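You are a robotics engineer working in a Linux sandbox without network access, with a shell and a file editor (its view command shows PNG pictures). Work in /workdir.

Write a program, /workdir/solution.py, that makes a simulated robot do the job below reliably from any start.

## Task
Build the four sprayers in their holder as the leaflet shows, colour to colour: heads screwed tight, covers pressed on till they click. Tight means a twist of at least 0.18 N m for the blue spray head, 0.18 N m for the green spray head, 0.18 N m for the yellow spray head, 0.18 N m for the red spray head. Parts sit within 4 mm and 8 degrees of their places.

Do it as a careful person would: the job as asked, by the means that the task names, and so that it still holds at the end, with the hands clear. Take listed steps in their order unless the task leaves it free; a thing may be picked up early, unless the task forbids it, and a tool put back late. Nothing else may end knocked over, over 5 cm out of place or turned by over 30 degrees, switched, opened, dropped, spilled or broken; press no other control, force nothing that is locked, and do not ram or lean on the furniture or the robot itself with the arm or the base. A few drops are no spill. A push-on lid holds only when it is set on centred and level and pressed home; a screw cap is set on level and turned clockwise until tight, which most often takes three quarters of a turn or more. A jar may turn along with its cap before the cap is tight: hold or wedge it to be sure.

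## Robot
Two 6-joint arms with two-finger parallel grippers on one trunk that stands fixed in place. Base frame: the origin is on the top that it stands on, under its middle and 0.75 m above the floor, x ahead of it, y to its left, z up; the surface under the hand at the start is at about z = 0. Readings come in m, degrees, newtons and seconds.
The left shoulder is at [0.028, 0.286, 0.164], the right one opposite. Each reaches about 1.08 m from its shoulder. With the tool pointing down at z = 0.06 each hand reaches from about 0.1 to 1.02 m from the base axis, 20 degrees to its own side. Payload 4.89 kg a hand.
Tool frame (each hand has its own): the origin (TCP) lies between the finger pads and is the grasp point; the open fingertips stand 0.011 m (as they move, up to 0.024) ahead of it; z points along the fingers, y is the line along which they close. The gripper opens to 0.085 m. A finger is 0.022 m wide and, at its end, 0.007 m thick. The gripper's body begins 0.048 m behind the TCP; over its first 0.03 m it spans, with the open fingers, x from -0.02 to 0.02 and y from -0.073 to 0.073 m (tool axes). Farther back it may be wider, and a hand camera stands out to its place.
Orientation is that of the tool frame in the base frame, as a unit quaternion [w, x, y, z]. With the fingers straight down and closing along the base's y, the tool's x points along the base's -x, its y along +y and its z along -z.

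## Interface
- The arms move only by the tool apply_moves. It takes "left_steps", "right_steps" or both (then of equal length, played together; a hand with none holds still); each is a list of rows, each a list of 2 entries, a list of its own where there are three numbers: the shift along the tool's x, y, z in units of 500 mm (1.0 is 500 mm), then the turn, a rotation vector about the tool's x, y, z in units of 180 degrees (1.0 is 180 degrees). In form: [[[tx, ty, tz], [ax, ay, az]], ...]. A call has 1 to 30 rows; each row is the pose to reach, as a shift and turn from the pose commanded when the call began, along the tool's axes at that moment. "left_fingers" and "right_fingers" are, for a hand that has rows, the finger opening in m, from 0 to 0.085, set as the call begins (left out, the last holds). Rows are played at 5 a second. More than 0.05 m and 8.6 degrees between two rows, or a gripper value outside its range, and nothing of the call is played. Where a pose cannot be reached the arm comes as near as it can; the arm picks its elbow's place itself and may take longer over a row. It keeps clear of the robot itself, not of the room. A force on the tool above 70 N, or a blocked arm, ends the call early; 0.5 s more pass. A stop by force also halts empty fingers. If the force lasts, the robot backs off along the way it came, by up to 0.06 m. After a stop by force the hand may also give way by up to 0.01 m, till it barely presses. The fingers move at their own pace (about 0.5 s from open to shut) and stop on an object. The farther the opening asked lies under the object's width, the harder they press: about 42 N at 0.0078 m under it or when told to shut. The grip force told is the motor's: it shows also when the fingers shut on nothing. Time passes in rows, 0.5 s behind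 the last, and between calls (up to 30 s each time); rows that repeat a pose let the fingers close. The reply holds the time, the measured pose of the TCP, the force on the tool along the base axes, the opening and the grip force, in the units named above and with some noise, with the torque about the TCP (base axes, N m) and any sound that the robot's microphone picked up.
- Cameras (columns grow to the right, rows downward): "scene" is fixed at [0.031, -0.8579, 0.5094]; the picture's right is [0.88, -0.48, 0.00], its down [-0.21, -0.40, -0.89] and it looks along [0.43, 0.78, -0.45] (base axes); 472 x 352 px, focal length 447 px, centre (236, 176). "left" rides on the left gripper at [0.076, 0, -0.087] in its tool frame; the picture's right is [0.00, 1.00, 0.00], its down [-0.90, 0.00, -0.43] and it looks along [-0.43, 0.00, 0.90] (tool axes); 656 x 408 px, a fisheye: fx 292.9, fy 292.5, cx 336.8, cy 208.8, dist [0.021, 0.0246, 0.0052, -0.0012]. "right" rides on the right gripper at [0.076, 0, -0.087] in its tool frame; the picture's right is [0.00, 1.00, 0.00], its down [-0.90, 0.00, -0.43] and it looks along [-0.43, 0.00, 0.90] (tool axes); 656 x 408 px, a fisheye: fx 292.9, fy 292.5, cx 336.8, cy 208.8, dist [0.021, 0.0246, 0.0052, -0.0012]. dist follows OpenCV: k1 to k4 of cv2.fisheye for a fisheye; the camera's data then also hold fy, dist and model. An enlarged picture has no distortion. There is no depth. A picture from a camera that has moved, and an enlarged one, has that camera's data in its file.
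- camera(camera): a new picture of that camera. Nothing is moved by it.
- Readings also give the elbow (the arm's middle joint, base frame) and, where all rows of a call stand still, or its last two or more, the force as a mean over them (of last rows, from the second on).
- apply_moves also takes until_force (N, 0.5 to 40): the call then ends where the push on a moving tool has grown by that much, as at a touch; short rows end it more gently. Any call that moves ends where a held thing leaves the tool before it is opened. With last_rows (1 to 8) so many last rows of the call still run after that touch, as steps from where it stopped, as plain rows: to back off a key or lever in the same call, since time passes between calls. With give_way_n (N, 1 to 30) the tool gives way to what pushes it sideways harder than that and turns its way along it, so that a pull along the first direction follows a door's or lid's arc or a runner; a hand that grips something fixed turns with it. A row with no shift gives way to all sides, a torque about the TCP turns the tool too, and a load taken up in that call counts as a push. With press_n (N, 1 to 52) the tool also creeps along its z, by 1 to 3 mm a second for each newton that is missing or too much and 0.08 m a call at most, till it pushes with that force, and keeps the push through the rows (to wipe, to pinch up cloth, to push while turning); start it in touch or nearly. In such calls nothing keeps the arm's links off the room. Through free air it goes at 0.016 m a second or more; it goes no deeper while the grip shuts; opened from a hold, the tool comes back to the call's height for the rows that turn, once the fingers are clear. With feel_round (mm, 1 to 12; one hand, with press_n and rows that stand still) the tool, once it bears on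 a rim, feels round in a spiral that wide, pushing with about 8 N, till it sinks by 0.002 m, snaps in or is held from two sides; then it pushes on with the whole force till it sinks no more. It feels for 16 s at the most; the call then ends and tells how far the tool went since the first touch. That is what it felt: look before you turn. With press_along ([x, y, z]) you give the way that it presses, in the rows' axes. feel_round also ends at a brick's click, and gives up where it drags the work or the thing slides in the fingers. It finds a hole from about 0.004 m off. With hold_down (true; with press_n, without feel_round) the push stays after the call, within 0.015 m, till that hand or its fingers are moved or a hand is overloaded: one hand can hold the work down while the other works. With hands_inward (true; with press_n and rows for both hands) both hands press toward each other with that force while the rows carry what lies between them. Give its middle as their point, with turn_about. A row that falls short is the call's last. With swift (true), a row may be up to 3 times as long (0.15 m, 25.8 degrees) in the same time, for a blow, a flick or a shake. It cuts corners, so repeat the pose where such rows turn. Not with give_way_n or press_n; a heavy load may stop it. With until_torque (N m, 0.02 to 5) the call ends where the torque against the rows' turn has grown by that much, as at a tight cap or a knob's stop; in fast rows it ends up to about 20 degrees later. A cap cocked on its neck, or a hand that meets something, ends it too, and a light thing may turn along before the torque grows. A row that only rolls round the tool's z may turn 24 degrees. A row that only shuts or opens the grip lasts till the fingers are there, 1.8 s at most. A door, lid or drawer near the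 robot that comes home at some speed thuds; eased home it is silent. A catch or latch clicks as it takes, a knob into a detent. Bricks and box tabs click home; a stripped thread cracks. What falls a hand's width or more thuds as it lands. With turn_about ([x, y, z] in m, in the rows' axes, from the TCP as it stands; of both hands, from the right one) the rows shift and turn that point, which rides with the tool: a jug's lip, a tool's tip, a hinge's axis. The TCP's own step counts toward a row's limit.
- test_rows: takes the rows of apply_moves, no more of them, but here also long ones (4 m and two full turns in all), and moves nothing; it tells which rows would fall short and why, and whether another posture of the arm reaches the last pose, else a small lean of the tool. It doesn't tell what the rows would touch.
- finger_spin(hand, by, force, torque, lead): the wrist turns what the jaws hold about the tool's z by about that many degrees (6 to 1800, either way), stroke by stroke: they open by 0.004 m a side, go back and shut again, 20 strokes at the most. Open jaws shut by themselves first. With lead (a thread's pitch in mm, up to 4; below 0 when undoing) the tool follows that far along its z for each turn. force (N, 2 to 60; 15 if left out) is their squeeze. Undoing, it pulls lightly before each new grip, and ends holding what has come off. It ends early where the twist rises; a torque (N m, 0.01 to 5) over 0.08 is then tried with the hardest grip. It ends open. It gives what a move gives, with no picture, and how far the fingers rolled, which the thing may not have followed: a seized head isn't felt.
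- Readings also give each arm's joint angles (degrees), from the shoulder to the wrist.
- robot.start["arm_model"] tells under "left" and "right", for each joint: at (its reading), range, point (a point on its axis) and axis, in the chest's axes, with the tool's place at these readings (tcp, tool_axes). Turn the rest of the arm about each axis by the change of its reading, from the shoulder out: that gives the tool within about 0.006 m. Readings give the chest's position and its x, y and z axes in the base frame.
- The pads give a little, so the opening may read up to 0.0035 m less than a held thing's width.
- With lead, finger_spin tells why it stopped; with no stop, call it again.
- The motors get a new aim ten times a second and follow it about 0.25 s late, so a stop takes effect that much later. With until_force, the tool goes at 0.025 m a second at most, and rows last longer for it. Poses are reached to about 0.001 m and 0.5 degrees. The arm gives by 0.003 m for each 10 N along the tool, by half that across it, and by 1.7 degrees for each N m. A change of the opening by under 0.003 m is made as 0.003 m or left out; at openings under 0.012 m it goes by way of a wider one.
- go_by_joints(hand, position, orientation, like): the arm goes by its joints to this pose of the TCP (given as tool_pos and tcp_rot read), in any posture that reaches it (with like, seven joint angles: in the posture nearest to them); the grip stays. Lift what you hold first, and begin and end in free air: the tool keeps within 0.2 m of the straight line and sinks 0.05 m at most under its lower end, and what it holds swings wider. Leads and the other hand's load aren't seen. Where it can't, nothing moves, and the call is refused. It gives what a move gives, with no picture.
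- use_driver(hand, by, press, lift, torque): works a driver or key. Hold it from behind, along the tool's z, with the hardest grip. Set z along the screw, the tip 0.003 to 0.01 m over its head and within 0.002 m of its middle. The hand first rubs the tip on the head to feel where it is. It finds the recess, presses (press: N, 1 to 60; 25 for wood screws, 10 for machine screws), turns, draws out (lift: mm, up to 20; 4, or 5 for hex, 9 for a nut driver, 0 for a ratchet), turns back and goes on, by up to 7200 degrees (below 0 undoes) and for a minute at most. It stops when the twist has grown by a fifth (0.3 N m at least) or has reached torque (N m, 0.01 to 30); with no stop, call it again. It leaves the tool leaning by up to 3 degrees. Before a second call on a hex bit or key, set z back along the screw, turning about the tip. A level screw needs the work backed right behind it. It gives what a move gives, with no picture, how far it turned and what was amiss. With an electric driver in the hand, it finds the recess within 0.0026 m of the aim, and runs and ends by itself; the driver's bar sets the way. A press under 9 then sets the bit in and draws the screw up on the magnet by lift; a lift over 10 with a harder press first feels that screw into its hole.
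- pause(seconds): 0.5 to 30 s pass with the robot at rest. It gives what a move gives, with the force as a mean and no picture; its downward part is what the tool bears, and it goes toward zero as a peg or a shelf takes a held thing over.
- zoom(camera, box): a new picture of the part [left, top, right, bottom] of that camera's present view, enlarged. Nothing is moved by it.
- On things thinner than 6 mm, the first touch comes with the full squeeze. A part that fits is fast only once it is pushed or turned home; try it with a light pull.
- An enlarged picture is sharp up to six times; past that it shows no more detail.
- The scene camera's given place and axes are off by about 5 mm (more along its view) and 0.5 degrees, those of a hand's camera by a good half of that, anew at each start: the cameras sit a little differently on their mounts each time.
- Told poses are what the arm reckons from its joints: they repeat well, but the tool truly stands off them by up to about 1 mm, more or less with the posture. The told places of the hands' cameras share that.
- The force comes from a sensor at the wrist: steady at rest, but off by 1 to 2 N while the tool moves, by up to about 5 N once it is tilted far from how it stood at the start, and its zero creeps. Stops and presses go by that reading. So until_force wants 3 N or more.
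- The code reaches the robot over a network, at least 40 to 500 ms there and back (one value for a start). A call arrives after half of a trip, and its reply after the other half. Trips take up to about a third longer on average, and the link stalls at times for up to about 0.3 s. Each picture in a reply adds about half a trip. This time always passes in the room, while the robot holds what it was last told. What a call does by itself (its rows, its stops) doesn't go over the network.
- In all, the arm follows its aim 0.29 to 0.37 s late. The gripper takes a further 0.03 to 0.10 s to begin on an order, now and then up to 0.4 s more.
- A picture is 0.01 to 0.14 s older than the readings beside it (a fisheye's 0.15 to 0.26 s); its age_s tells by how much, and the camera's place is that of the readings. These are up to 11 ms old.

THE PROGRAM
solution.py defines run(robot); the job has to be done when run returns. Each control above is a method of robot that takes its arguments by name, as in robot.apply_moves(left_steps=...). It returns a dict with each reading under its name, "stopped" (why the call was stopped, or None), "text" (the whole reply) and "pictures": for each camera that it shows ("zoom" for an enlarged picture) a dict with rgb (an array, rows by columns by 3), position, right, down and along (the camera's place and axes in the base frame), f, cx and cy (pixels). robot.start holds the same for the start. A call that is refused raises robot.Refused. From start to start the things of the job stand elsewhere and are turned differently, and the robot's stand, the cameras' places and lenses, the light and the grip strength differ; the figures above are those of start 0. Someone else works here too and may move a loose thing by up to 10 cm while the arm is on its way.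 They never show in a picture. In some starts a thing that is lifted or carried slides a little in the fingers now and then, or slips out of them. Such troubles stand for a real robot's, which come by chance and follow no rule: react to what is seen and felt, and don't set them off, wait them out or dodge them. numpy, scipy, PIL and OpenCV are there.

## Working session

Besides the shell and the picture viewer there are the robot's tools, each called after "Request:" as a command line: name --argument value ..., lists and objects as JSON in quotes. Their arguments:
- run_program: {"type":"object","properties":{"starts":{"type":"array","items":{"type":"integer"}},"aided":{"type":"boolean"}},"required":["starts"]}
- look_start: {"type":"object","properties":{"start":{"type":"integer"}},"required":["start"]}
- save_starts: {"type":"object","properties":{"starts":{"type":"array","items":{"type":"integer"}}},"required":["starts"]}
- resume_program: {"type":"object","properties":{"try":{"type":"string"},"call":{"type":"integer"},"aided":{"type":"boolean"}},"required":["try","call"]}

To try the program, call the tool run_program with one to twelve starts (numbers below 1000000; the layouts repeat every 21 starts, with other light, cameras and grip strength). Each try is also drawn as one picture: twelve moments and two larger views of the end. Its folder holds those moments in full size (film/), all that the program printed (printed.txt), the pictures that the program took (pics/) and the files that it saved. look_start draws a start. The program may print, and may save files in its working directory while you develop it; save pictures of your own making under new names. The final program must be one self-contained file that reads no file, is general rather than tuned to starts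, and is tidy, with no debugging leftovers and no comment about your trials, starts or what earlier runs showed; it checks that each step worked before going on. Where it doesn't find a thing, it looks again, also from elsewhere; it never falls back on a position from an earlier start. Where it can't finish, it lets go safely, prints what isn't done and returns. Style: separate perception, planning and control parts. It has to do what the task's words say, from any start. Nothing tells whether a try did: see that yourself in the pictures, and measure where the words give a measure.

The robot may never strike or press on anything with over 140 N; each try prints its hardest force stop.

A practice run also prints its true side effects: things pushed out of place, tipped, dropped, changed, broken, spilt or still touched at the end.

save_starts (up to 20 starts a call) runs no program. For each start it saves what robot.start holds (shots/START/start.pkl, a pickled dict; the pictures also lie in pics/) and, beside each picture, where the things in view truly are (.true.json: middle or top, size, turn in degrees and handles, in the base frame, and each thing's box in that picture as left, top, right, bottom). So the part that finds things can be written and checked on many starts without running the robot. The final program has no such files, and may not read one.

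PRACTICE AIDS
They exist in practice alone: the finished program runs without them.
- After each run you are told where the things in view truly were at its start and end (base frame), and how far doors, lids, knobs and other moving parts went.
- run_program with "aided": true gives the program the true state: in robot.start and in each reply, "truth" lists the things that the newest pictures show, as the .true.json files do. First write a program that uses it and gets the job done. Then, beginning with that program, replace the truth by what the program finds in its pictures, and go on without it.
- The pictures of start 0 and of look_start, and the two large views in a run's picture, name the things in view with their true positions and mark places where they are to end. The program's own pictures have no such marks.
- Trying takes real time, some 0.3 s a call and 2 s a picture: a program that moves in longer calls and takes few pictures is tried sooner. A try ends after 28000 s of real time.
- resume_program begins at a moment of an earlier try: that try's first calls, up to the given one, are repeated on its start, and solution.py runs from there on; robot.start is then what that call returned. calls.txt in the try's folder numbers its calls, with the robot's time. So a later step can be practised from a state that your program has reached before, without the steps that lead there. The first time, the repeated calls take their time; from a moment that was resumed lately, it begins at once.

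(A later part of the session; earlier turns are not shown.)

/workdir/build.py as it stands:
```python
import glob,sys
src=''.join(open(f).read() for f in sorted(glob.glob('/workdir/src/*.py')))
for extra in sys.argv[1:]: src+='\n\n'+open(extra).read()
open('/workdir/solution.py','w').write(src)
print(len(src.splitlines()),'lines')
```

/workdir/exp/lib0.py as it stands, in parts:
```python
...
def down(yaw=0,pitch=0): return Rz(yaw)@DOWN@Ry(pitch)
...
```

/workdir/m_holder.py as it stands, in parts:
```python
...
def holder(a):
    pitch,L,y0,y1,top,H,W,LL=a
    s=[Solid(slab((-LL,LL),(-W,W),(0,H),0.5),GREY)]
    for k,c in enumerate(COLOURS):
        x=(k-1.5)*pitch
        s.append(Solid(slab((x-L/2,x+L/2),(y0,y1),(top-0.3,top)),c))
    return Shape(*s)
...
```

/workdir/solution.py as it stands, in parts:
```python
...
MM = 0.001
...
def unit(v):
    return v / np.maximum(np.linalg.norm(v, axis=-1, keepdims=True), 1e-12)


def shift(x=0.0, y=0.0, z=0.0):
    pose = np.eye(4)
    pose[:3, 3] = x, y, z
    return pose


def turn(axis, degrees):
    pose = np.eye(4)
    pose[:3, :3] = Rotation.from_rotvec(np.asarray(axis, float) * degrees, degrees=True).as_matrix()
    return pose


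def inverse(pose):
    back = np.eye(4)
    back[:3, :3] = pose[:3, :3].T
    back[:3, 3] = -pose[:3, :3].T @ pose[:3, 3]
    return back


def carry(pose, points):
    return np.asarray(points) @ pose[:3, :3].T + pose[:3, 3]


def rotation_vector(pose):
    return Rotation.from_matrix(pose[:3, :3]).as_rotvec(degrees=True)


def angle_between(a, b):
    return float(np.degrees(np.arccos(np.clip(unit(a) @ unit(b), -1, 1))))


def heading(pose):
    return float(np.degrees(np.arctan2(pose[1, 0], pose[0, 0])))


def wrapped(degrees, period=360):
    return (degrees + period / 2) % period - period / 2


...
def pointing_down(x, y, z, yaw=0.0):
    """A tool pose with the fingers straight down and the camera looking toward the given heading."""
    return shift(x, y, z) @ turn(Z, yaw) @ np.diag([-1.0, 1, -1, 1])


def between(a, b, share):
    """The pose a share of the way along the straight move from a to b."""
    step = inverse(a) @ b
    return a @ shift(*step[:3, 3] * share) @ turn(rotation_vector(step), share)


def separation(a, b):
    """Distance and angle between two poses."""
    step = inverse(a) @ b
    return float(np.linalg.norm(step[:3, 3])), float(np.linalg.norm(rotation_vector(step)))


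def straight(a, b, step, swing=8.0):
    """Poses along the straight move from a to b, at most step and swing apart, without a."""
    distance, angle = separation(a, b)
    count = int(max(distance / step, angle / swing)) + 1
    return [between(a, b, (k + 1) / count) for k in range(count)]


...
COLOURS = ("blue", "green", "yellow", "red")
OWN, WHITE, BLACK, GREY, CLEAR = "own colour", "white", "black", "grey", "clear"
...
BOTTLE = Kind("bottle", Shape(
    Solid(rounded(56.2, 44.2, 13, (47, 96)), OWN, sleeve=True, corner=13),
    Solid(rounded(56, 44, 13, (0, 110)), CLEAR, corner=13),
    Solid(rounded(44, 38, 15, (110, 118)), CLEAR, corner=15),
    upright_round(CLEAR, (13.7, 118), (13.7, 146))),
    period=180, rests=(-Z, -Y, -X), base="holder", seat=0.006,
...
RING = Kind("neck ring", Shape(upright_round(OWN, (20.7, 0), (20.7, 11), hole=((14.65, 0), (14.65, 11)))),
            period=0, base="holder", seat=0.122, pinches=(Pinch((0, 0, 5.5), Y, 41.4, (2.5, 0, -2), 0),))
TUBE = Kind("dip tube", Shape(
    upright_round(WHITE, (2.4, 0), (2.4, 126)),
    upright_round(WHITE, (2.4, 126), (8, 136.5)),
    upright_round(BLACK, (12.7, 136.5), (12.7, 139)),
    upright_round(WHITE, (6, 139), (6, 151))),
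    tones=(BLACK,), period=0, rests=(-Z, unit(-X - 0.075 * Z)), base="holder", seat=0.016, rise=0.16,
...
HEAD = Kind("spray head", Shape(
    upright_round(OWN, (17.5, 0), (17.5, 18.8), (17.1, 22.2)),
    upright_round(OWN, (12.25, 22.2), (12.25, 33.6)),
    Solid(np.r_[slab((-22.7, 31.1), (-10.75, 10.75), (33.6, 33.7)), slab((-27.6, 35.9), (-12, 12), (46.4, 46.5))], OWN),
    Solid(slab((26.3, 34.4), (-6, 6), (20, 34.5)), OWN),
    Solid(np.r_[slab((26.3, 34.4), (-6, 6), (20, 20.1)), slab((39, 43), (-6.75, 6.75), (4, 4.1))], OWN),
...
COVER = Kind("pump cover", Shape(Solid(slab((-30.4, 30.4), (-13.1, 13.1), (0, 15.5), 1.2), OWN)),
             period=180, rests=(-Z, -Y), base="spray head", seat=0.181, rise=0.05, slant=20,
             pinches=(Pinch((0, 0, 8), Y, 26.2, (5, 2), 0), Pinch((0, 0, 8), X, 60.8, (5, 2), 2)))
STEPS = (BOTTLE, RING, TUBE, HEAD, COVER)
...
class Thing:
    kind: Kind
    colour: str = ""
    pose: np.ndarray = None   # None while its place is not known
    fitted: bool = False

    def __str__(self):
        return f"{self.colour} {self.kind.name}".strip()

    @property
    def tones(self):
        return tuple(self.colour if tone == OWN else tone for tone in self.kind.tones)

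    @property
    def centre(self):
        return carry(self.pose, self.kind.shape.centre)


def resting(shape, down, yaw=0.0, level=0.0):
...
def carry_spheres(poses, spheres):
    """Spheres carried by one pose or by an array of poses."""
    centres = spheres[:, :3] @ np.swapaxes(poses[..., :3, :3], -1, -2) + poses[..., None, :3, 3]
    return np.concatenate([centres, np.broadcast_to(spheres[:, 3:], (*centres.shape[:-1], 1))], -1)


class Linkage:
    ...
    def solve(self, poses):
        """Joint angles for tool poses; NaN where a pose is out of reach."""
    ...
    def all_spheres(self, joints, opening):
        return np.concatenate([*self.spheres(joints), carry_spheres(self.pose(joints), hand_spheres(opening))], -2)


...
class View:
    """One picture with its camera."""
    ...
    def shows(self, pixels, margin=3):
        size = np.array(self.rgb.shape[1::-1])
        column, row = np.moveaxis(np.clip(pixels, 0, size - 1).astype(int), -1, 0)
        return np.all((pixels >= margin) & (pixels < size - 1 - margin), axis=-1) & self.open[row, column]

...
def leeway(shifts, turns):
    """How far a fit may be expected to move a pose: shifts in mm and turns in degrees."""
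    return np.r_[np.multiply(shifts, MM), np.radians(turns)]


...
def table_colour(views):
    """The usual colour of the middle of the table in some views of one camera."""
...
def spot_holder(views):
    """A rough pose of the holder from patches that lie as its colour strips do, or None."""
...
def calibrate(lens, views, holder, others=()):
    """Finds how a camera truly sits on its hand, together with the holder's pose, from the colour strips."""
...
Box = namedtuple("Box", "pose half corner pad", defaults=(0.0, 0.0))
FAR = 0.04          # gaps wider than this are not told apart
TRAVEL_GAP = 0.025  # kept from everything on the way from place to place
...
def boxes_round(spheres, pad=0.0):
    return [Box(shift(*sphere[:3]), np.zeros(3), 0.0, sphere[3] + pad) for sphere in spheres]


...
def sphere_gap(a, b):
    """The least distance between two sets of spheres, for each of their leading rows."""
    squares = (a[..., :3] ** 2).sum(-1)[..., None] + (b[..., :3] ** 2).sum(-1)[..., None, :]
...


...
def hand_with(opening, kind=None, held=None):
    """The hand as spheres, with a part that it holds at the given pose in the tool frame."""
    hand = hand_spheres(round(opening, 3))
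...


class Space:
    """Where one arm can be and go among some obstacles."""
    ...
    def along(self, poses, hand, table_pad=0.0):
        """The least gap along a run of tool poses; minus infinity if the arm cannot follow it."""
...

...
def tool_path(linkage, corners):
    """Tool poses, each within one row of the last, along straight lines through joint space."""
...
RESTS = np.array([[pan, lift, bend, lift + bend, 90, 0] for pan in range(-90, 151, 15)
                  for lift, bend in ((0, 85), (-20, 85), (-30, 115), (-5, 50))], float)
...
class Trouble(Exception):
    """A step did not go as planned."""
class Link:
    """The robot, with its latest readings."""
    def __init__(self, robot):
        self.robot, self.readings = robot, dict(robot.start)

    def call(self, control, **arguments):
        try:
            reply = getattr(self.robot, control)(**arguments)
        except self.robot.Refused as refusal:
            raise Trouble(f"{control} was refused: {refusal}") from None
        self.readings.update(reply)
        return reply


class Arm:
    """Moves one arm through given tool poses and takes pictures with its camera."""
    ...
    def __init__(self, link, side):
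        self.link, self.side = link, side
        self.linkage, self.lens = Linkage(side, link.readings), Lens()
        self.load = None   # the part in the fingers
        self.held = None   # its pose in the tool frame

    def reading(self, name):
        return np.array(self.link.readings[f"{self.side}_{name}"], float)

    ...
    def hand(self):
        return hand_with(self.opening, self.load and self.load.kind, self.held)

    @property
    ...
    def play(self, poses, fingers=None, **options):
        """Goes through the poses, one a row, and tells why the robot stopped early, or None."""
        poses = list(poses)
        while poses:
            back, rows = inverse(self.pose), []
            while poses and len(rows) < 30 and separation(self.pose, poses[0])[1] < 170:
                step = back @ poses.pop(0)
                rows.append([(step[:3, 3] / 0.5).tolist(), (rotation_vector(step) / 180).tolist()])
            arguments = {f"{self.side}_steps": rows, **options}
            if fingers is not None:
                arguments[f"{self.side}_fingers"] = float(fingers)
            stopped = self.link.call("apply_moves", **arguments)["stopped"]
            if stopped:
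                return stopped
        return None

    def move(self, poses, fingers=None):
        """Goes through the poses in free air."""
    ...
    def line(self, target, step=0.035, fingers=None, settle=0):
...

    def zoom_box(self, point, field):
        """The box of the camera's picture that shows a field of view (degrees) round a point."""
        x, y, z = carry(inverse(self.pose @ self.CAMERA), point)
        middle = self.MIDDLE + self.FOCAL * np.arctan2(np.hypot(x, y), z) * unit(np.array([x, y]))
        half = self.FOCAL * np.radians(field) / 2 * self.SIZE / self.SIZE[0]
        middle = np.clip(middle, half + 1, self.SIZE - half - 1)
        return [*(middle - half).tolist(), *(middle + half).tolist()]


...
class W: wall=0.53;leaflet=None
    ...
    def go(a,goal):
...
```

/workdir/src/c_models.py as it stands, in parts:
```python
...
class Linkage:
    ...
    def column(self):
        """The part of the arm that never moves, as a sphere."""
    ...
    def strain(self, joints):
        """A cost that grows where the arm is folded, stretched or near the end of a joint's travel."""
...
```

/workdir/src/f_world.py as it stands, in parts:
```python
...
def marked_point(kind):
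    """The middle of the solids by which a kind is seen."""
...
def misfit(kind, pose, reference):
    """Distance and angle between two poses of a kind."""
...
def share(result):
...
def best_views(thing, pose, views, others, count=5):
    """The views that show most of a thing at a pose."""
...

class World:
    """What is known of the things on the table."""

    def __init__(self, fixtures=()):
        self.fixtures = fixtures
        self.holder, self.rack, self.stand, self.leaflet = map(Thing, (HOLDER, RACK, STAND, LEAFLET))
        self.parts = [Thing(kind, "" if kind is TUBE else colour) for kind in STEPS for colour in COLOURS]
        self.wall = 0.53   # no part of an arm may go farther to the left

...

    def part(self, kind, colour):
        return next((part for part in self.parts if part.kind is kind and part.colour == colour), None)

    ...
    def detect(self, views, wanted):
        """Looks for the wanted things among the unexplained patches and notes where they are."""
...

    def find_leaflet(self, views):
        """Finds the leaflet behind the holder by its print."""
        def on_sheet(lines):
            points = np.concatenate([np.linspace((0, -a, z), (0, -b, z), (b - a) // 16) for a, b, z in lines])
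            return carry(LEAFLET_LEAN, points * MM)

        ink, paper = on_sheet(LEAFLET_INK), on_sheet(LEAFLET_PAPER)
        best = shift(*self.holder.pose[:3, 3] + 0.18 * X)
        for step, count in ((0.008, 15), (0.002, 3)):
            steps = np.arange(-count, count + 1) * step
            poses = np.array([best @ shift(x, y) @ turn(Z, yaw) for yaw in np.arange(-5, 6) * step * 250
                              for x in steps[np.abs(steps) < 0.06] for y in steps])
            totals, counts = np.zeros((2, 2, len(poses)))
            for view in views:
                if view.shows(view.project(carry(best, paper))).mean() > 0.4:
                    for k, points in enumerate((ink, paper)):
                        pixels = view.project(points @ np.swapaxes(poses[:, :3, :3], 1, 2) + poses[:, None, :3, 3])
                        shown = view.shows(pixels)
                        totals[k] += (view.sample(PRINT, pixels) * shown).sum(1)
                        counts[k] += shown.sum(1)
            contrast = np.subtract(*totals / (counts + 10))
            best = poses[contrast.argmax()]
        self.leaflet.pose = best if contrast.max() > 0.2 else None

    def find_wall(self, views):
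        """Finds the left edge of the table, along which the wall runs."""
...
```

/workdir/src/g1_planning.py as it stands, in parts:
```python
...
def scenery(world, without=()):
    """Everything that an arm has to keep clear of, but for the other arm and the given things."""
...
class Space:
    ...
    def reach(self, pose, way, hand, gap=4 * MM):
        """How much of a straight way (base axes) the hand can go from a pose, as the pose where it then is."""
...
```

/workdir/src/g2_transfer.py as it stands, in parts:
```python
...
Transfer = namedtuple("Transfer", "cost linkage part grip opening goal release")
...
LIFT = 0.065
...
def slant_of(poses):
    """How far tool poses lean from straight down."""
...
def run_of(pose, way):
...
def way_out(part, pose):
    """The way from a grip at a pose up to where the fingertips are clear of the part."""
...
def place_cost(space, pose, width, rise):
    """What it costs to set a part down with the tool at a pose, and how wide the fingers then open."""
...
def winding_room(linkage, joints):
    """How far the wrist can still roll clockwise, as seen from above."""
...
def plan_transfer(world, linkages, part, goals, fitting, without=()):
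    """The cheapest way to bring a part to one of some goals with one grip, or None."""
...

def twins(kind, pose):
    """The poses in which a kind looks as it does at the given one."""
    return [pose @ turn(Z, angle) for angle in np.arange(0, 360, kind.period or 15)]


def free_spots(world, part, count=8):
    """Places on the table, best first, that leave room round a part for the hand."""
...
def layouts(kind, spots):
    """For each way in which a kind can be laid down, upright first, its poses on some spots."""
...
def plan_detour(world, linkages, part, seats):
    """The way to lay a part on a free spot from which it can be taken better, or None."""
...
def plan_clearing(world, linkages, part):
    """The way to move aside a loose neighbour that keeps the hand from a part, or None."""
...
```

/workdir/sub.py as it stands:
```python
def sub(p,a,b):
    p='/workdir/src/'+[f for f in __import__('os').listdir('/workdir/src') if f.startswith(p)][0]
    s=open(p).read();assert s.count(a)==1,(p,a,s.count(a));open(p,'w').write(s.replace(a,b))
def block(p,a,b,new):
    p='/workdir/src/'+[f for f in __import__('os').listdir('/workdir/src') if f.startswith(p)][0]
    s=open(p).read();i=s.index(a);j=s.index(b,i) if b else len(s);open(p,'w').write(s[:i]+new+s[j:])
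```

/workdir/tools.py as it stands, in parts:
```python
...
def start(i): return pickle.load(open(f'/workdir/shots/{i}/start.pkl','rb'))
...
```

```bash
cd /workdir && python - <<'E'
from sub import *
# ---- perception additions
sub('f','''    def find_leaflet(self, views):''','''    def refit(self, thing, views, spread=None, reaches=(5, 2.5, 1.2)):
        """Fits a known thing anew. True: it is there; False: it is not; None: the views do not tell."""
        if spread is None:
            leaning = 3 * (min(angle_between(thing.pose[:3, :3] @ down, -Z) for down in thing.kind.rests[:3]) > 0.5)
            spread = leeway((4, 4, 0.01), (0.01 + leaning, 0.01 + leaning, 5))
        pivot = shift(*carry(thing.pose, marked_point(thing.kind)))
        result = fit(thing, thing.pose, views, self.known, pivot, spread, reaches)
        if result.expected.sum() < 40:
            return None
        if share(result) < 0.5:
            return False
        thing.pose = result.pose
        return True

    def review(self, views, near, radius):
        """Checks the loose parts near a point, and forgets where those are that have gone."""
        for part in sorted(self.loose, key=lambda part: np.linalg.norm(part.centre - near)):
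            if np.linalg.norm((part.centre - near)[:2]) < radius:
                showing = best_views(part, part.pose, views, self.known, 3)
                if showing and self.refit(part, showing) is False:
                    part.forget()

    def find_leaflet(self, views):''')
sub('f','''    def part(self, kind, colour):''','''    @property
    def loose(self):
        return [part for part in self.parts if part.pose is not None and not part.fitted]

    @property
    def missing(self):
        return [thing for thing in (self.stand, self.rack, *self.parts) if thing.pose is None]

    def part(self, kind, colour):''')
sub('c','''    fitted: bool = False
''','''    fitted: bool = False
    last_seen: np.ndarray = None

    def forget(self):
        self.last_seen, self.pose, self.fitted = self.centre, None, False
''')
sub('c','''        return tuple(self.colour if tone == OWN else tone for tone in self.kind.tones)
''','''        return tuple(self.colour if tone == OWN else tone for tone in self.kind.tones)

    @property
    def corners(self):
        return carry(self.pose, self.kind.shape.corners)
''')
sub('f','''class World:''','''def fit_in_hand(part, tool, view):
    """The pose of a held part: where it was taken if the picture bears that out, else where it has slid to."""
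    pivot = tool @ shift(z=0.018)
    kept = fit(part, part.pose, [view], (), pivot, leeway((1.5, 0.7, 0.01), (0.01, 0.01, 0.5)), (2.5, 1.2, 0.8))
    if kept.expected.sum() < 20 or (share(kept) > 0.75 and misfit(part.kind, kept.pose, part.pose)[0] < 2 * MM):
        return kept.pose
    slid = fit(part, part.pose, [view], (), pivot, leeway((5, 0.7, 4), (0.01, 6, 0.5)), (9, 6, 3, 1.5, 0.8))
    best = slid if share(slid) > share(kept) + 0.03 else kept
    return best.pose if share(best) > 0.35 else None


class World:''')
# ---- planning additions
sub('g2','''def twins(kind, pose):''','''def plan_release(world, linkage, part, grip):
    """The way to lay a part that is in the hand on a free spot, or None."""
    space = Space(linkage, scenery(world, (part,)))
    for goals in layouts(part.kind, free_spots(world, part)):
        ends = np.array(goals).reshape(-1, 4, 4) @ grip.tool
        costs = slant_of(ends) / 25 + linkage.strain(linkage.solve(ends))
        for k in np.argsort(costs)[:np.isfinite(costs).sum()]:
            place = place_cost(space, ends[k], grip.width, LIFT)
            if place.cost < 3:
                return Transfer(place.cost, linkage, part, grip, place.opening, goals[k], place.opening)
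    return None


def twins(kind, pose):''')
open('/workdir/src/g2_transfer.py','a').write('''

def plan_vantage(world, linkages, point, eyes):
    """An arm and a posture that give a good view of a point, away from some earlier camera places."""
    poses = np.array([pointing_down(*point[:2], 0.34, yaw) @ shift(back, side) for yaw in range(0, 360, 30)
                      for back in (-0.1, 0.03, 0.14) for side in (-0.15, 0, 0.15)])
    cameras = poses[:, :3] @ [0.076, 0, -0.087, 1]
    costs = np.abs(np.linalg.norm((cameras - point)[:, :2], axis=1) - 0.12) * 10
    for eye in eyes:
        costs[np.linalg.norm(cameras - eye, axis=1) < 0.14] += 10
    best = np.inf, None, None
    for linkage in linkages:
        joints = linkage.solve(poses)
        valid = np.isfinite(joints[:, 0])
        if valid.any():
            columns = boxes_round(other.column for other in linkages if other is not linkage)
            gaps = Space(linkage, scenery(world) + columns).gaps(joints[valid], hand_with(0.085))
            total = np.where(gaps > TRAVEL_GAP, costs[valid] + linkage.strain(joints[valid]) + np.abs(joints[valid, 5]) / 300
                             + np.linalg.norm(point - linkage.column[:3]), np.inf)
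            if total.min() < best[0]:
                best = total.min(), linkage, joints[valid][total.argmin()]
    return best[1:]
''')
# ---- control
sub('h','''        self.robot, self.readings = robot, dict(robot.start)
''','''        self.robot, self.readings = robot, dict(robot.start)
        self.sounds = ""
''')
sub('h','''        self.readings.update(reply)
''','''        self.readings.update(reply)
        self.sounds += str(reply.get("heard", ""))
''')
block('h','''        self.load = None ''','    def reading','''        self.load = None   # the part in the fingers
        self.grip = None   # how it is held

''')
sub('h','''        return hand_with(self.opening, self.load and self.load.kind, self.held)
''','''        if self.load is None:
            return hand_with(self.opening)
        return hand_with(self.opening, self.load.kind, inverse(self.grip.tool))

    def pinches(self, width):
        """Whether the fingers press on something of about this width."""
        return self.reading("grasp_force") > 10 and -5.5 * MM < self.opening - width < 3.5 * MM
''')
sub('h','''            stopped = self.link.call("apply_moves", **arguments)["stopped"]
''','''            stopped = self.link.call("apply_moves", **arguments)["stopped"]
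            if self.load:
                self.load.pose = self.pose @ inverse(self.grip.tool)
''')
block('h','    def zoom_box',None,'''    def feel(self, target, force=4, fingers=None):
        """Goes slowly to a pose, or until something is touched."""
        return self.play(straight(self.pose, target, 0.005), fingers, until_force=force)

    def press(self, force, rows=4, **options):
        """Pushes straight down."""
        pose = self.pose
        return self.play([pose] * rows, press_n=force, press_along=(-pose[2, :3]).tolist(), **options)

    def set_fingers(self, opening):
        self.play([self.pose], opening)
        for _ in range(3):
            if abs(self.opening - opening) > 3 * MM and (opening > self.opening or self.reading("grasp_force") < 20):
                self.play([self.pose] * 2, opening)

    def pixels(self, points):
        """Roughly where points show in the camera's picture."""
        local = carry(inverse(self.pose @ self.CAMERA), np.reshape(points, (-1, 3)))
        return self.MIDDLE + self.FOCAL * np.arctan2(np.hypot(*local.T[:2]), local[:, 2])[:, None] * unit(local[:, :2])

    def zoom_box(self, points, field):
        """The box of the camera's picture that shows some points and at least a field of view."""
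        pixels = np.clip(self.pixels(points), 0, self.SIZE)
        width = np.clip(np.ptp(pixels, axis=0).max() + 30, self.FOCAL * np.radians(field), 380)
        half = width / 2 * self.SIZE / self.SIZE[0]
        middle = np.clip((pixels.min(0) + pixels.max(0)) / 2, half + 1, self.SIZE - half - 1)
        return [*(middle - half).tolist(), *(middle + half).tolist()]
''')
open('/workdir/src/i_cell.py','w').write('''

class Cell:
    """Both arms at their table: moves them clear of everything, and keeps the world up to date."""

    # Where the right hand looks from for a view of the whole table: x, y, heading and lean.
    SURVEY = ((0.44, -0.08, 90, 0), (0.45, -0.32, 0, 0), (0.38, -0.24, -90, -8), (0.36, -0.27, -155, -12))

    def __init__(self, robot):
        self.link = Link(robot)
        self.arms = [Arm(self.link, side) for side in ("right", "left")]
        self.linkages = [arm.linkage for arm in self.arms]
        feet = [Box(shift(*linkage.column[:2], 0.02), np.array([0.078, 0.078, 0.02]), 0.078) for linkage in self.linkages]
        self.world = World(feet + boxes_round([(*robot.start["pictures"]["scene"]["position"], 0.12)]))
        left = self.arms[1].spheres
        self.world.wall = max(self.world.wall, (left[:, 1] + left[:, 3]).max())
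        self.unseen = [block((0.2, 2), (-0.33, 0.33), (0, 0.16))]

    def arm_of(self, linkage):
        return self.arms[self.linkages.index(linkage)]

    def other(self, arm):
        return self.arms[arm is self.arms[0]]

    def space(self, arm, without=(), alone=False):
        """Where an arm can be; alone, as if the other one were out of its way."""
        other = self.other(arm)
        boxes = boxes_round([other.linkage.column]) if alone else boxes_round(other.spheres, 0.015)
        return Space(arm.linkage, scenery(self.world, (arm.load, *without)) + self.unseen + boxes)

    def make_room(self, arm, postures):
        """Takes the other arm out of the way of an arm that is to pass through some postures."""
        other = self.other(arm)
        postures = [arm.joints, *(joints for joints in postures if np.isfinite(joints[0]))]
        swept = np.concatenate([arm.linkage.all_spheres(np.linspace(a, b, int(np.abs(a - b).max() / 12) + 2), 0.085)[:, ::2]
                                for a, b in zip(postures, postures[1:] + postures[-1:])]).reshape(-1, 4)
        now = sphere_gap(other.spheres, swept)
        if now > 0.07:
            return
        space = self.space(other)
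        rests = RESTS + [0, 0, 0, 0, 0, np.clip(other.joints[5], -90, 90)]
        rests = rests[space.gaps(rests, other.hand) > TRAVEL_GAP]
        gaps = np.array([sphere_gap(other.linkage.all_spheres(rest, 0.085), swept) for rest in rests])
        costs = np.abs(rests - other.joints).max(1) / 1500 - np.minimum(gaps, 0.16)
        for k in np.argsort(costs)[:6]:
            if gaps[k] > now + 0.01 and (route := space.route(other.joints, rests[k], other.hand)):
                return other.move(tool_path(other.linkage, route))

    def travel(self, arm, pose, fingers=None, then=()):
        """Takes the tool to a pose through free air; then lists poses that it will go to afterwards."""
        joints = arm.linkage.solve(pose)
        if not np.isfinite(joints[0]):
            raise Trouble(f"the {arm.side} arm cannot reach that far")
        self.make_room(arm, arm.linkage.solve([pose, *then]))
        hand = arm.hand if fingers is None else np.concatenate([arm.hand, hand_with(fingers)])
        space = self.space(arm)
        route = space.gaps(joints[None], hand)[0] > -2 * MM and space.route(arm.joints, joints, hand)
        if not route:
            raise Trouble(f"the {arm.side} arm finds no free way")
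        arm.move(tool_path(arm.linkage, route), fingers)

    def rise(self, arm, height, way=Z, without=()):
        """Draws the hand up until all of it and its load is above a height, or as far as there is room."""
        spheres = carry_spheres(arm.pose, arm.hand)
        needed = height - (spheres[:, 2] - spheres[:, 3]).min()
        if needed > 2 * MM:
            arm.line(self.space(arm, without).reach(arm.pose, way * needed / way[2], arm.hand))

    def look(self, arm, points, field=40):
        picture = self.link.call("zoom", camera=arm.side, box=arm.zoom_box(points, field))["pictures"]["zoom"]
        return View(picture, arm.lens, np.concatenate([each.spheres for each in self.arms]))

    def sweep(self, arm, offset=np.eye(4)):
        """Views of an arm's half of the table."""
        sign, views = arm.linkage.mirror[1], []
        for x, y, yaw, lean in self.SURVEY:
            pose = pointing_down(x, y * sign, 0.42, yaw * sign) @ turn(Y, lean) @ offset
            if self.space(arm, alone=True).along(pose[None], arm.hand) > 0.01:
                self.travel(arm, pose)
                views += [self.look(arm, carry(arm.pose, (0.02, side, 0.45)), 58) for side in (-0.27, 0.27)]
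        return views

    def survey(self):
        """Finds the holder, learns the cameras from it, and finds everything else."""
        world, seen = self.world, []
        for arm in self.arms:
            arm.line(shift(z=max(0.45 - arm.pose[2, 3], 0)) @ arm.pose)
        for arm in self.arms:
            views = self.sweep(arm)
            arm.lens.table = table_colour(views)
            for offset in shift(), shift(0.04, 0.04, 0.05), shift(-0.04, -0.04, -0.04):
                if world.holder.pose is None:
                    views += self.sweep(arm, offset) if offset[:3, 3].any() else []
                    world.holder.pose = spot_holder(views)
            if world.holder.pose is None:
                raise Trouble("the holder is nowhere to be seen")
            calibrate(arm.lens, views, world.holder)
            middle = carry(world.holder.pose, (-0.05, 0, 0.23))
            for yaw in -90, 90:
                self.travel(arm, pointing_down(*middle, yaw * arm.linkage.mirror[1]) @ shift(-0.04))
                views.append(self.look(arm, carry(world.holder.pose, (-0.05, -0.03, 0.04)), 66))
            if calibrate(arm.lens, views, world.holder) < 0.4:
                raise Trouble("the holder does not look as it should")
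            seen += views
        world.find_leaflet(seen)
        world.find_wall(seen)
        world.detect(seen, world.missing)
        self.unseen = []

    def search(self, part):
        """Looks for a part: round where it was last seen, then over the whole table from more than one place."""
        world, views = self.world, []
        for _ in range(4 if part.last_seen is not None else 0):
            linkage, joints = plan_vantage(world, self.linkages, part.last_seen, [view.pose[:3, 3] for view in views])
            if linkage:
                self.travel(self.arm_of(linkage), linkage.pose(joints))
                views.append(self.look(self.arm_of(linkage), part.last_seen * [1, 1, 0], 62))
            if len(views) > 1:
                world.review(views, part.last_seen, 0.2)
                world.detect(views, world.missing)
            if part.pose is not None:
                return
        for offset in shift(0.03, -0.05, 0.04), shift(-0.05, 0.05, -0.03):
            for arm in self.arms:
                views += self.sweep(arm, offset)
                world.review(views, world.holder.centre, 2)
                world.detect(views, world.missing)
                if part.pose is not None:
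                    return
        part.last_seen = None
        raise Trouble(f"the {part} is nowhere to be seen")
''')
open('/workdir/src/j_job.py','w').write('''

class Builder:
    """Puts the sprayers together, step by step as the leaflet shows."""

    CLEAR_HEIGHT = 0.175   # above this, nothing that lies or stands about is in the way
    WINDING = 630          # how far a head turns from being set on until it is well tight
    THREAD = 6 * MM        # how far above its seat a head meets the thread

    def __init__(self, cell):
        self.cell, self.world = cell, cell.world

    def build(self):
        self.cell.survey()
        for kind in STEPS:
            setbacks = 0
            while pending := [colour for colour in COLOURS[::-1] if not self.done(kind, colour)]:
                try:
                    self.advance(kind, pending)
                except Trouble as trouble:
                    setbacks += 1
                    print(f"Setback with a {kind.name}: {trouble}.")
                    if setbacks > 14:
                        raise
                    self.recover()

    def done(self, kind, colour):
        part = self.world.part(kind, colour)
        return part is not None and part.fitted

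    def seats(self, kind, colour):
        seat = self.world.seat(kind, colour)
        return twins(kind, seat @ turn(Z, self.WINDING) if kind is HEAD else seat)

    def advance(self, kind, pending):
        """Fits one more part of a kind, or else does something that makes that possible."""
        world, linkages = self.world, self.cell.linkages
        wanted = [(part, colour) for colour in pending for part in world.parts
                  if part.kind is kind and not part.fitted and (kind is TUBE or part.colour == colour)]
        for part in [*(part for part in world.missing if part.last_seen is not None), *(part for part, _ in wanted)]:
            if part.pose is None:
                self.cell.search(part)
        wanted = [(part, colour) for part, colour in wanted if part.pose is not None]
        for part, colour in wanted:
            if transfer := plan_transfer(world, linkages, part, self.seats(kind, colour), True):
                return self.mount(self.pick(transfer), transfer, colour)
        for part, colour in wanted:
            if transfer := plan_detour(world, linkages, part, self.seats(kind, colour)) or plan_clearing(world, linkages, part):
                return self.set_down(self.pick(transfer), transfer)
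        raise Trouble("no hand can get at it")

    def pick(self, transfer):
        """Takes a part as planned, looking again on the way. Returns the arm that holds it."""
        cell, part, grip = self.cell, transfer.part, transfer.grip
        arm = cell.arm_of(transfer.linkage)
        pose, end = part.pose @ grip.tool, transfer.goal @ grip.tool
        above = shift(*way_out(part, pose)) @ pose
        afar = cell.space(arm, (part,), alone=True).reach(above, pose[:3, 3] - 0.16 * pose[:3, 2] - above[:3, 3],
                                                          hand_with(transfer.opening), 0.012)
        if afar[2, 3] > above[2, 3] + 0.04 and above[2, 3] < self.CLEAR_HEIGHT:
            cell.travel(arm, afar, transfer.opening, then=[pose, shift(z=0.08) @ end, end])
            self.check_on(arm, part, 58)
            pose = part.pose @ grip.tool
            arm.line(shift(*way_out(part, pose)) @ pose, settle=1)
        else:
            cell.travel(arm, above, transfer.opening, then=[pose, shift(z=0.08) @ end, end])
        self.check_on(arm, part, 50)
        pose, way = part.pose @ grip.tool, way_out(part, part.pose @ grip.tool)
        if cell.space(arm, (part,)).along(run_of(pose, way), hand_with(transfer.opening), -FAR) < -0.5 * MM:
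            raise Trouble(f"the way to the {part} is no longer free")
        arm.play([shift(*way) @ pose])
        arm.feel(pose, 5)
        if separation(arm.pose, pose)[0] > 2.5 * MM:
            part.forget()
            raise Trouble(f"the fingers met something on their way to the {part}")
        arm.set_fingers(0)
        if not arm.pinches(grip.width):
            part.forget()
            arm.set_fingers(transfer.opening)
            raise Trouble(f"the fingers did not close on the {part} as they should")
        arm.load, arm.grip = part, grip
        cell.rise(arm, self.CLEAR_HEIGHT)
        return arm

    def check_on(self, arm, part, field):
        """Makes sure that a part and its neighbours still are where they were seen."""
        self.world.review([self.cell.look(arm, part.centre, field)], part.centre, 0.13)
        if part.pose is None:
            raise Trouble(f"the {part} is no longer where it was")

    def look_at_load(self, arm, points=()):
        """A view of the part in the hand and of some more points. Corrects how the part is held."""
        part = arm.load
        view = self.cell.look(arm, [*part.corners, *points], 40)
        pose = fit_in_hand(part, arm.pose, view) if arm.pinches(arm.grip.width) else None
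        if pose is None:
            raise Trouble(f"the {part} is not held as it was taken")
        part.pose, arm.grip = pose, arm.grip._replace(tool=inverse(pose) @ arm.pose)
        return view

    def let_go(self, arm, opening):
        part = arm.load
        arm.set_fingers(opening)
        arm.load = None
        self.cell.rise(arm, max(self.CLEAR_HEIGHT, part.corners[:, 2].max() + 0.035), without=(part,))

    def set_down(self, arm, transfer):
        """Lays the part in the hand on a free spot."""
        part = arm.load
        self.cell.travel(arm, shift(z=LIFT) @ transfer.goal @ arm.grip.tool)
        self.look_at_load(arm)
        pose = transfer.goal @ arm.grip.tool
        arm.line(shift(z=0.02) @ pose)
        arm.feel(shift(z=-3 * MM) @ pose, 3)
        part.pose = shift(*(part.pose - transfer.goal)[:2, 3]) @ transfer.goal
        self.let_go(arm, transfer.release)

    def landmark(self, kind, colour):
        """The thing in sight that tells best where a part of a kind has to go."""
        base = {TUBE: RING, HEAD: TUBE, COVER: HEAD}.get(kind)
        return self.world.part(base, colour) if base else self.world.holder

    def aim(self, arm, goal, colour):
        """Looks at the part in the hand and at its seat together. Returns the seat as that picture has it."""
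        cell, kind = self.cell, arm.load.kind
        above = shift(z=kind.rise) @ goal @ arm.grip.tool
        space, landmark = cell.space(arm, alone=True), self.landmark(kind, colour)
        aside = shift(*-0.07 * unit(above[:3, 0] * [1, 1, 0]) + 0.02 * Z) @ above
        if kind in (BOTTLE, TUBE) or space.along(np.array([above, between(above, aside, 0.5), aside]), arm.hand) < 5 * MM:
            aside = above
        cell.travel(arm, aside, then=[goal @ arm.grip.tool])
        view = self.look_at_load(arm, [goal[:3, 3] + side for side in 0.03 * np.array([X, -X, Y, -Y])])
        before = landmark.pose
        if landmark is self.world.holder:
            return goal
        if self.world.refit(landmark, [view], leeway((2, 2, 0.01), (0.01, 0.01, 3)), (4, 2, 1)) is False:
            landmark.forget()
            raise Trouble(f"the {landmark} is not in its place")
        if kind is COVER:
            return landmark.pose @ inverse(before) @ goal
        return shift(*landmark.pose[:2, 3] - goal[:2, 3]) @ goal if kind is HEAD else goal

    def lower(self, arm, seat, slack):
        """Lowers the part in the hand into its seat, feeling for the way if it catches. True if it got there."""
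        part = arm.load
        target = seat @ arm.grip.tool
        arm.line(shift(z=part.kind.rise) @ target)
        arm.line(shift(z=part.kind.rise - 0.012) @ target, settle=1)
        for _ in range(4):
            arm.feel(shift(z=seat[2, 3] - part.pose[2, 3] - 2 * MM) @ arm.pose)
            if part.pose[2, 3] - seat[2, 3] < slack:
                return True
            height = part.pose[2, 3]
            arm.press(8, 2, feel_round=3)
            if part.pose[2, 3] - seat[2, 3] < slack:
                return True
            if height - part.pose[2, 3] < MM:
                break
        arm.line(shift(z=seat[2, 3] + part.kind.rise - part.pose[2, 3]) @ arm.pose)
        return False

    def mount(self, arm, transfer, colour):
        """Fits the part in the hand onto the sprayer of a colour, and checks that it is there."""
        part, kind = arm.load, arm.load.kind
        self.cell.link.sounds = ""
        for _ in range(2):
            seat = self.aim(arm, transfer.goal, colour)
            if self.lower(arm, seat, {HEAD: self.THREAD + 2 * MM, COVER: 4 * MM}.get(kind, 2.5 * MM)):
                break
        else:
            raise Trouble(f"the {part} does not go onto its seat")
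        if kind is HEAD:
            seat = self.screw(arm, seat, transfer.release)
        if kind is COVER:
            self.click(arm)
        part.pose = seat
        self.let_go(arm, transfer.release)
        view = self.cell.look(arm, part.corners)
        seen = self.world.refit(part, [view], leeway((2, 2, 0.01), (0.01, 0.01, 3)), (4, 2, 1))
        distance, angle = misfit(kind, part.pose, seat)
        if seen is False or distance > 3.5 * MM or angle > 7:
            part.forget()
            raise Trouble(f"the {part} does not sit as it should")
        part.fitted, part.colour = True, colour

    def click(self, arm):
        """Presses the cover in the hand until it clicks."""
        for force in 24, 32, 42:
            arm.press(force, 6)
            if "snap" in self.cell.link.sounds or "click" in self.cell.link.sounds:
                return
        raise Trouble(f"the {arm.load} does not click")

    def screw(self, arm, start, opening):
        """Screws the head in the hand tight, stroke by stroke. Returns its pose."""
        head, turned = arm.load, 0.0
        axis = shift(*start[:3, 3])

        def wind(angle, step, **options):
            before, count = arm.pose, int(abs(angle) / step) + 1
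            stopped = arm.play([axis @ turn(Z, -angle * (k + 1) / count) @ inverse(axis) @ before for k in range(count)], **options)
            return stopped, -heading(arm.pose @ inverse(before))

        def twist():
            self.cell.link.call("pause", seconds=0.5)
            return arm.reading("ft_torque")[2] - idle

        idle, firm = arm.reading("ft_torque")[2], False
        while not firm:
            if turned > self.WINDING + 120 or not arm.pinches(arm.grip.width):
                raise Trouble(f"the {head} does not get tight")
            room, left = winding_room(arm.linkage, arm.joints), self.WINDING - 40 - turned
            if room < (15 if left > 1 else 60) or (left < 165 and room < left + 60 and room < 140):
                self.regrip(arm, opening)
                continue
            if left > 1:
                stopped, angle = wind(min(room, left, 165), 8, press_n=5, until_torque=0.25)
            else:
                stopped, angle = wind(min(room, 45), 1.5, press_n=5, until_torque=0.15)
            turned += angle
            firm = bool(stopped) and twist() > 0.12
        while (torque := twist()) < 0.3 or (torque < 0.6 and turned < self.WINDING - 2):
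            if turned > self.WINDING + 120:
                raise Trouble(f"the {head} does not get tight")
            turned += wind(3, 1.5)[1]
        return start @ turn(Z, -turned)

    def regrip(self, arm, opening):
        """Lets go of the head, winds the wrist back by half a turn, and takes the head again."""
        head, grip, low = arm.load, arm.grip, arm.pose
        axis = shift(*head.pose[:3, 3])
        arm.set_fingers(opening)
        arm.load = None
        high = shift(z=0.04) @ low
        arm.move([high, high, *(axis @ turn(Z, angle) @ inverse(axis) @ high for angle in np.linspace(0, 180, 24)[1:])])
        target = axis @ turn(Z, 180) @ inverse(axis) @ low
        arm.feel(target)
        if separation(arm.pose, target)[0] > 3 * MM:
            raise Trouble(f"the fingers met something on their way to the {head}")
        arm.set_fingers(0)
        arm.load, arm.grip = head, grip._replace(tool=inverse(head.pose) @ arm.pose)

    def recover(self):
        """Brings both hands, empty, up into free air."""
        for arm in self.cell.arms:
            part = arm.load
            try:
                if part and arm.opening > 5 * MM:
                    self.cell.rise(arm, self.CLEAR_HEIGHT + 0.03)
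                    if transfer := plan_release(self.world, arm.linkage, part, arm.grip):
                        self.set_down(arm, transfer)
                elif part:
                    arm.load = None
                    part.forget()
                self.cell.rise(arm, self.CLEAR_HEIGHT + 0.03)
            except Trouble as trouble:
                print(f"While clearing the {arm.side} hand: {trouble}.")


def run(robot):
    builder = Builder(Cell(robot))
    try:
        builder.build()
    except Trouble as trouble:
        print(f"Stopped: {trouble}.")
    builder.recover()
    undone = [f"{colour} {kind.name}" for kind in STEPS for colour in COLOURS if not builder.done(kind, colour)]
    print("Not fitted: " + ", ".join(undone) + "." if undone else "All four sprayers are built.")
''')
E
cat > exp/debug.py <<'E'
# ---- development hooks (not part of the program)
import pickle as _pk, time as _tm, traceback as _tb
_LOG=open('log.txt','w');_S={'n':0,'cell':None,'truth':{},'views':[]}
def _log(*a): print(*a,file=_LOG,flush=True)
def _f(v,k=1000,d=1): return '['+' '.join('%.*f'%(d,x*k) for x in np.ravel(v))+']'
_call=Link.call
def _c(self,control,**kw):
    r=_call(self,control,**kw);_S['n']+=1
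    for t in r.get('truth',[]): _S['truth'].setdefault(t['name'],{})[tuple(np.round(t['centre'],2)) if 'tube' in t['name'] else 0]=t
    _S['fresh']=r.get('truth',[])
    if control!='zoom':
        s='left' if 'left_steps' in kw else 'right' if 'right_steps' in kw else _S.get('side','left');_S['side']=s;R=self.readings
        q=Rotation.from_quat(np.roll(R[s+'_tcp_rot'],-1)).as_matrix()
        _log('  #%d t%.0f'%(_S['n'],R['time_s']),s[0],len(kw.get(s+'_steps',[])),{k:v for k,v in kw.items() if 'steps' not in k and k!='press_along'} or '',_f(R[s+'_tool_pos']),'yaw %.1f'%np.degrees(np.arctan2(-q[0,1],q[1,1])),'F',_f(R[s+'_force'],1),'Tz %.2f'%R[s+'_ft_torque'][2],'w %.1f %.0f'%(R[s+'_gripper_width']*1000,R[s+'_grasp_force']),'q %.0f'%R[s+'_joint angles'][6],(r['stopped'] or '')[:170],r.get('heard',''),' '.join(l[:200] for l in r['text'].split('\n') if not l.startswith(('left','right','chest','time_s','stopped','heard','truth'))))
    else: _log('  #%d zoom'%_S['n'],kw['camera'])
    return r
Link.call=_c
def _true(thing,pose):
    c=carry(pose,thing.kind.shape.centre)
    x=[t for t in _S.get('fresh',[]) if t['name'].split()[-1]==thing.kind.name.split()[-1] and (thing.kind is TUBE or t['name'].startswith(thing.colour))]
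    if not x: return ''
    t=min(x,key=lambda t:np.linalg.norm(c-t['centre']))
    return 'ERR %s yaw %.1f tilt %.1f/%d'%(_f(c-t['centre']),wrapped(heading(pose)-t['yaw'],thing.kind.period) if thing.kind.period else 0,angle_between(pose[:3,2],Z),t['tilt'])
_fit=fit;_S['quiet']=0
def fit(thing,pose,views,others,pivot,spread,reaches):
    r=_fit(thing,pose,views,others,pivot,spread,reaches)
    if not _S['quiet']:
        m=shift(*marked_point(thing.kind));d=inverse(pivot)@r.pose@inverse(pose)@pivot
        _log('     fit',thing,'%d/%d'%(r.agreed.sum(),r.expected.sum()),'moved',_f(d[:3,3]),_f(rotation_vector(d),1),_true(thing,r.pose))
        _S['fits'].append((_S['n'],thing.kind.name,thing.colour,pose,r.pose,pivot,spread,reaches,[(o.kind.name,o.colour,o.pose) for o in others if o is not thing and o.pose is not None]))
    return r
_S['fits']=[]
_det=World.detect
def _d(self,views,wanted):
    _S['quiet']+=1;wanted=list(wanted);_det(self,views,wanted);_S['quiet']-=1
    _log('   detect',len(views),'views:',', '.join('%s %s'%(t,'MISSING' if t.pose is None else _f(t.centre,d=0)+' t%.0f'%angle_between(t.pose[:3,2],Z)) for t in wanted))
World.detect=_d
_look=Cell.look
def _l(self,arm,points,field=40):
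    v=_look(self,arm,points,field)
    _S['views'].append((_S['n'],arm.side,v.told,v.focal,v.middle,np.concatenate([a.spheres for a in self.arms]).astype(np.float32),cv2.imencode('.png',v.rgb[:,:,::-1])[1] if _KEEP else None,arm.pose))
    return v
_KEEP=False
Cell.look=_l
def _state(b):
    w=b.world;return dict(n=_S['n'],wall=w.wall,things=[(t.pose,t.colour,t.fitted,t.last_seen) for t in (w.holder,w.rack,w.stand,w.leaflet,*w.parts)],lens=[(a.lens.correction,a.lens.table) for a in b.cell.arms])
_S['states']=[]
def _dump(): _pk.dump({k:_S[k] for k in('states','fits','views')},open('debug.pkl','wb'))
_adv=Builder.advance
def _a(self,kind,pending):
    _S['states'].append(_state(self));_log('== advance',kind.name,pending,'after call',_S['n'],'cpu %.0f'%_tm.process_time())
    try: return _adv(self,kind,pending)
    except Trouble as t: _log('!! TROUBLE',t);raise
Builder.advance=_a
_pick=Builder.pick
def _p(self,T):
    _log('-- pick',T.part,_f(T.part.centre,d=0),T.linkage.side,'cost %.1f slant %.0f w %.0f open %.0f release %.0f'%(T.cost,slant_of(T.part.pose@T.grip.tool),T.grip.width*1000,T.opening*1000,T.release*1000),'to',_f(T.goal[:3,3]))
    return _pick(self,T)
Builder.pick=_p
_screw=Builder.screw
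def _sc(self,arm,start,opening):
    p=_screw(self,arm,start,opening);_log('-- screwed',arm.load,'heading %.1f'%heading(p),'Tz %.2f'%arm.reading('ft_torque')[2]);return p
Builder.screw=_sc
_run=run
def run(robot):
    if 'STATE' in globals():
        st=_pk.loads(STATE);_S['n']=st['n']
        def sv(self):
            w=self.world;w.wall=st['wall'];self.unseen=[]
            for t,x in zip((w.holder,w.rack,w.stand,w.leaflet,*w.parts),st['things']): t.pose,t.colour,t.fitted,t.last_seen=x
            for a,x in zip(self.arms,st['lens']): a.lens.correction,a.lens.table=x
        Cell.survey=sv
    try: _run(robot)
    except Exception: _log(_tb.format_exc());print(_tb.format_exc()[-700:])
    finally: _dump();print('calls',_S['n'],'cpu %.0f'%_tm.process_time())
E
python build.py exp/debug.py && python -m pyflakes solution.py 2>/dev/null | head; python -c "import solution"; rm -f log.txt; python - <<'E'
import pickle
s=pickle.load(open('/workdir/shots/0/start.pkl','rb'));print(s['text'][-600:])
E
```

```text
2091 lines
orce: [0.0, 0.0, 0.0]
left_ft_torque: [0.0, 0.0, 0.0]
left_gripper_width: 0.0852
left_grasp_force: 0.0
left_joint angles: [13.2, 9.1, 0.0, 83.9, 93.0, 90.0, 13.2]
left_elbow: [0.1239, 0.398, 0.584]
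right_tool_pos: [0.5778, -0.3217, 0.3013]
right_tcp_rot: [0.0, 0.0, 1.0, 0.0]
right_force: [0.0, 0.0, 0.0]
right_ft_torque: [0.0, 0.0, 0.0]
right_gripper_width: 0.0852
right_grasp_force: 0.0
right_joint angles: [-3.9, 2.8, 0.0, 93.8, 96.6, 90.0, -3.9]
right_elbow: [0.0811, -0.4139, 0.589]
chest position: [-0.0001, 0.0001, 0.1639]
chest axes: [[1.0, -0.0002, 0.0], [0.0002, 1.0, 0.0], [0.0, 0.0, 1.0]]
```

```bash
cd /workdir && wc -l src/* exp/debug.py
```

```text
   100 src/a_geometry.py
   131 src/b_shapes.py
   231 src/c_models.py
   221 src/d_vision.py
    99 src/e_fit.py
   311 src/f_world.py
   187 src/g1_planning.py
   210 src/g2_transfer.py
   125 src/h_control.py
   131 src/i_cell.py
   268 src/j_job.py
    75 exp/debug.py
  2089 total
```

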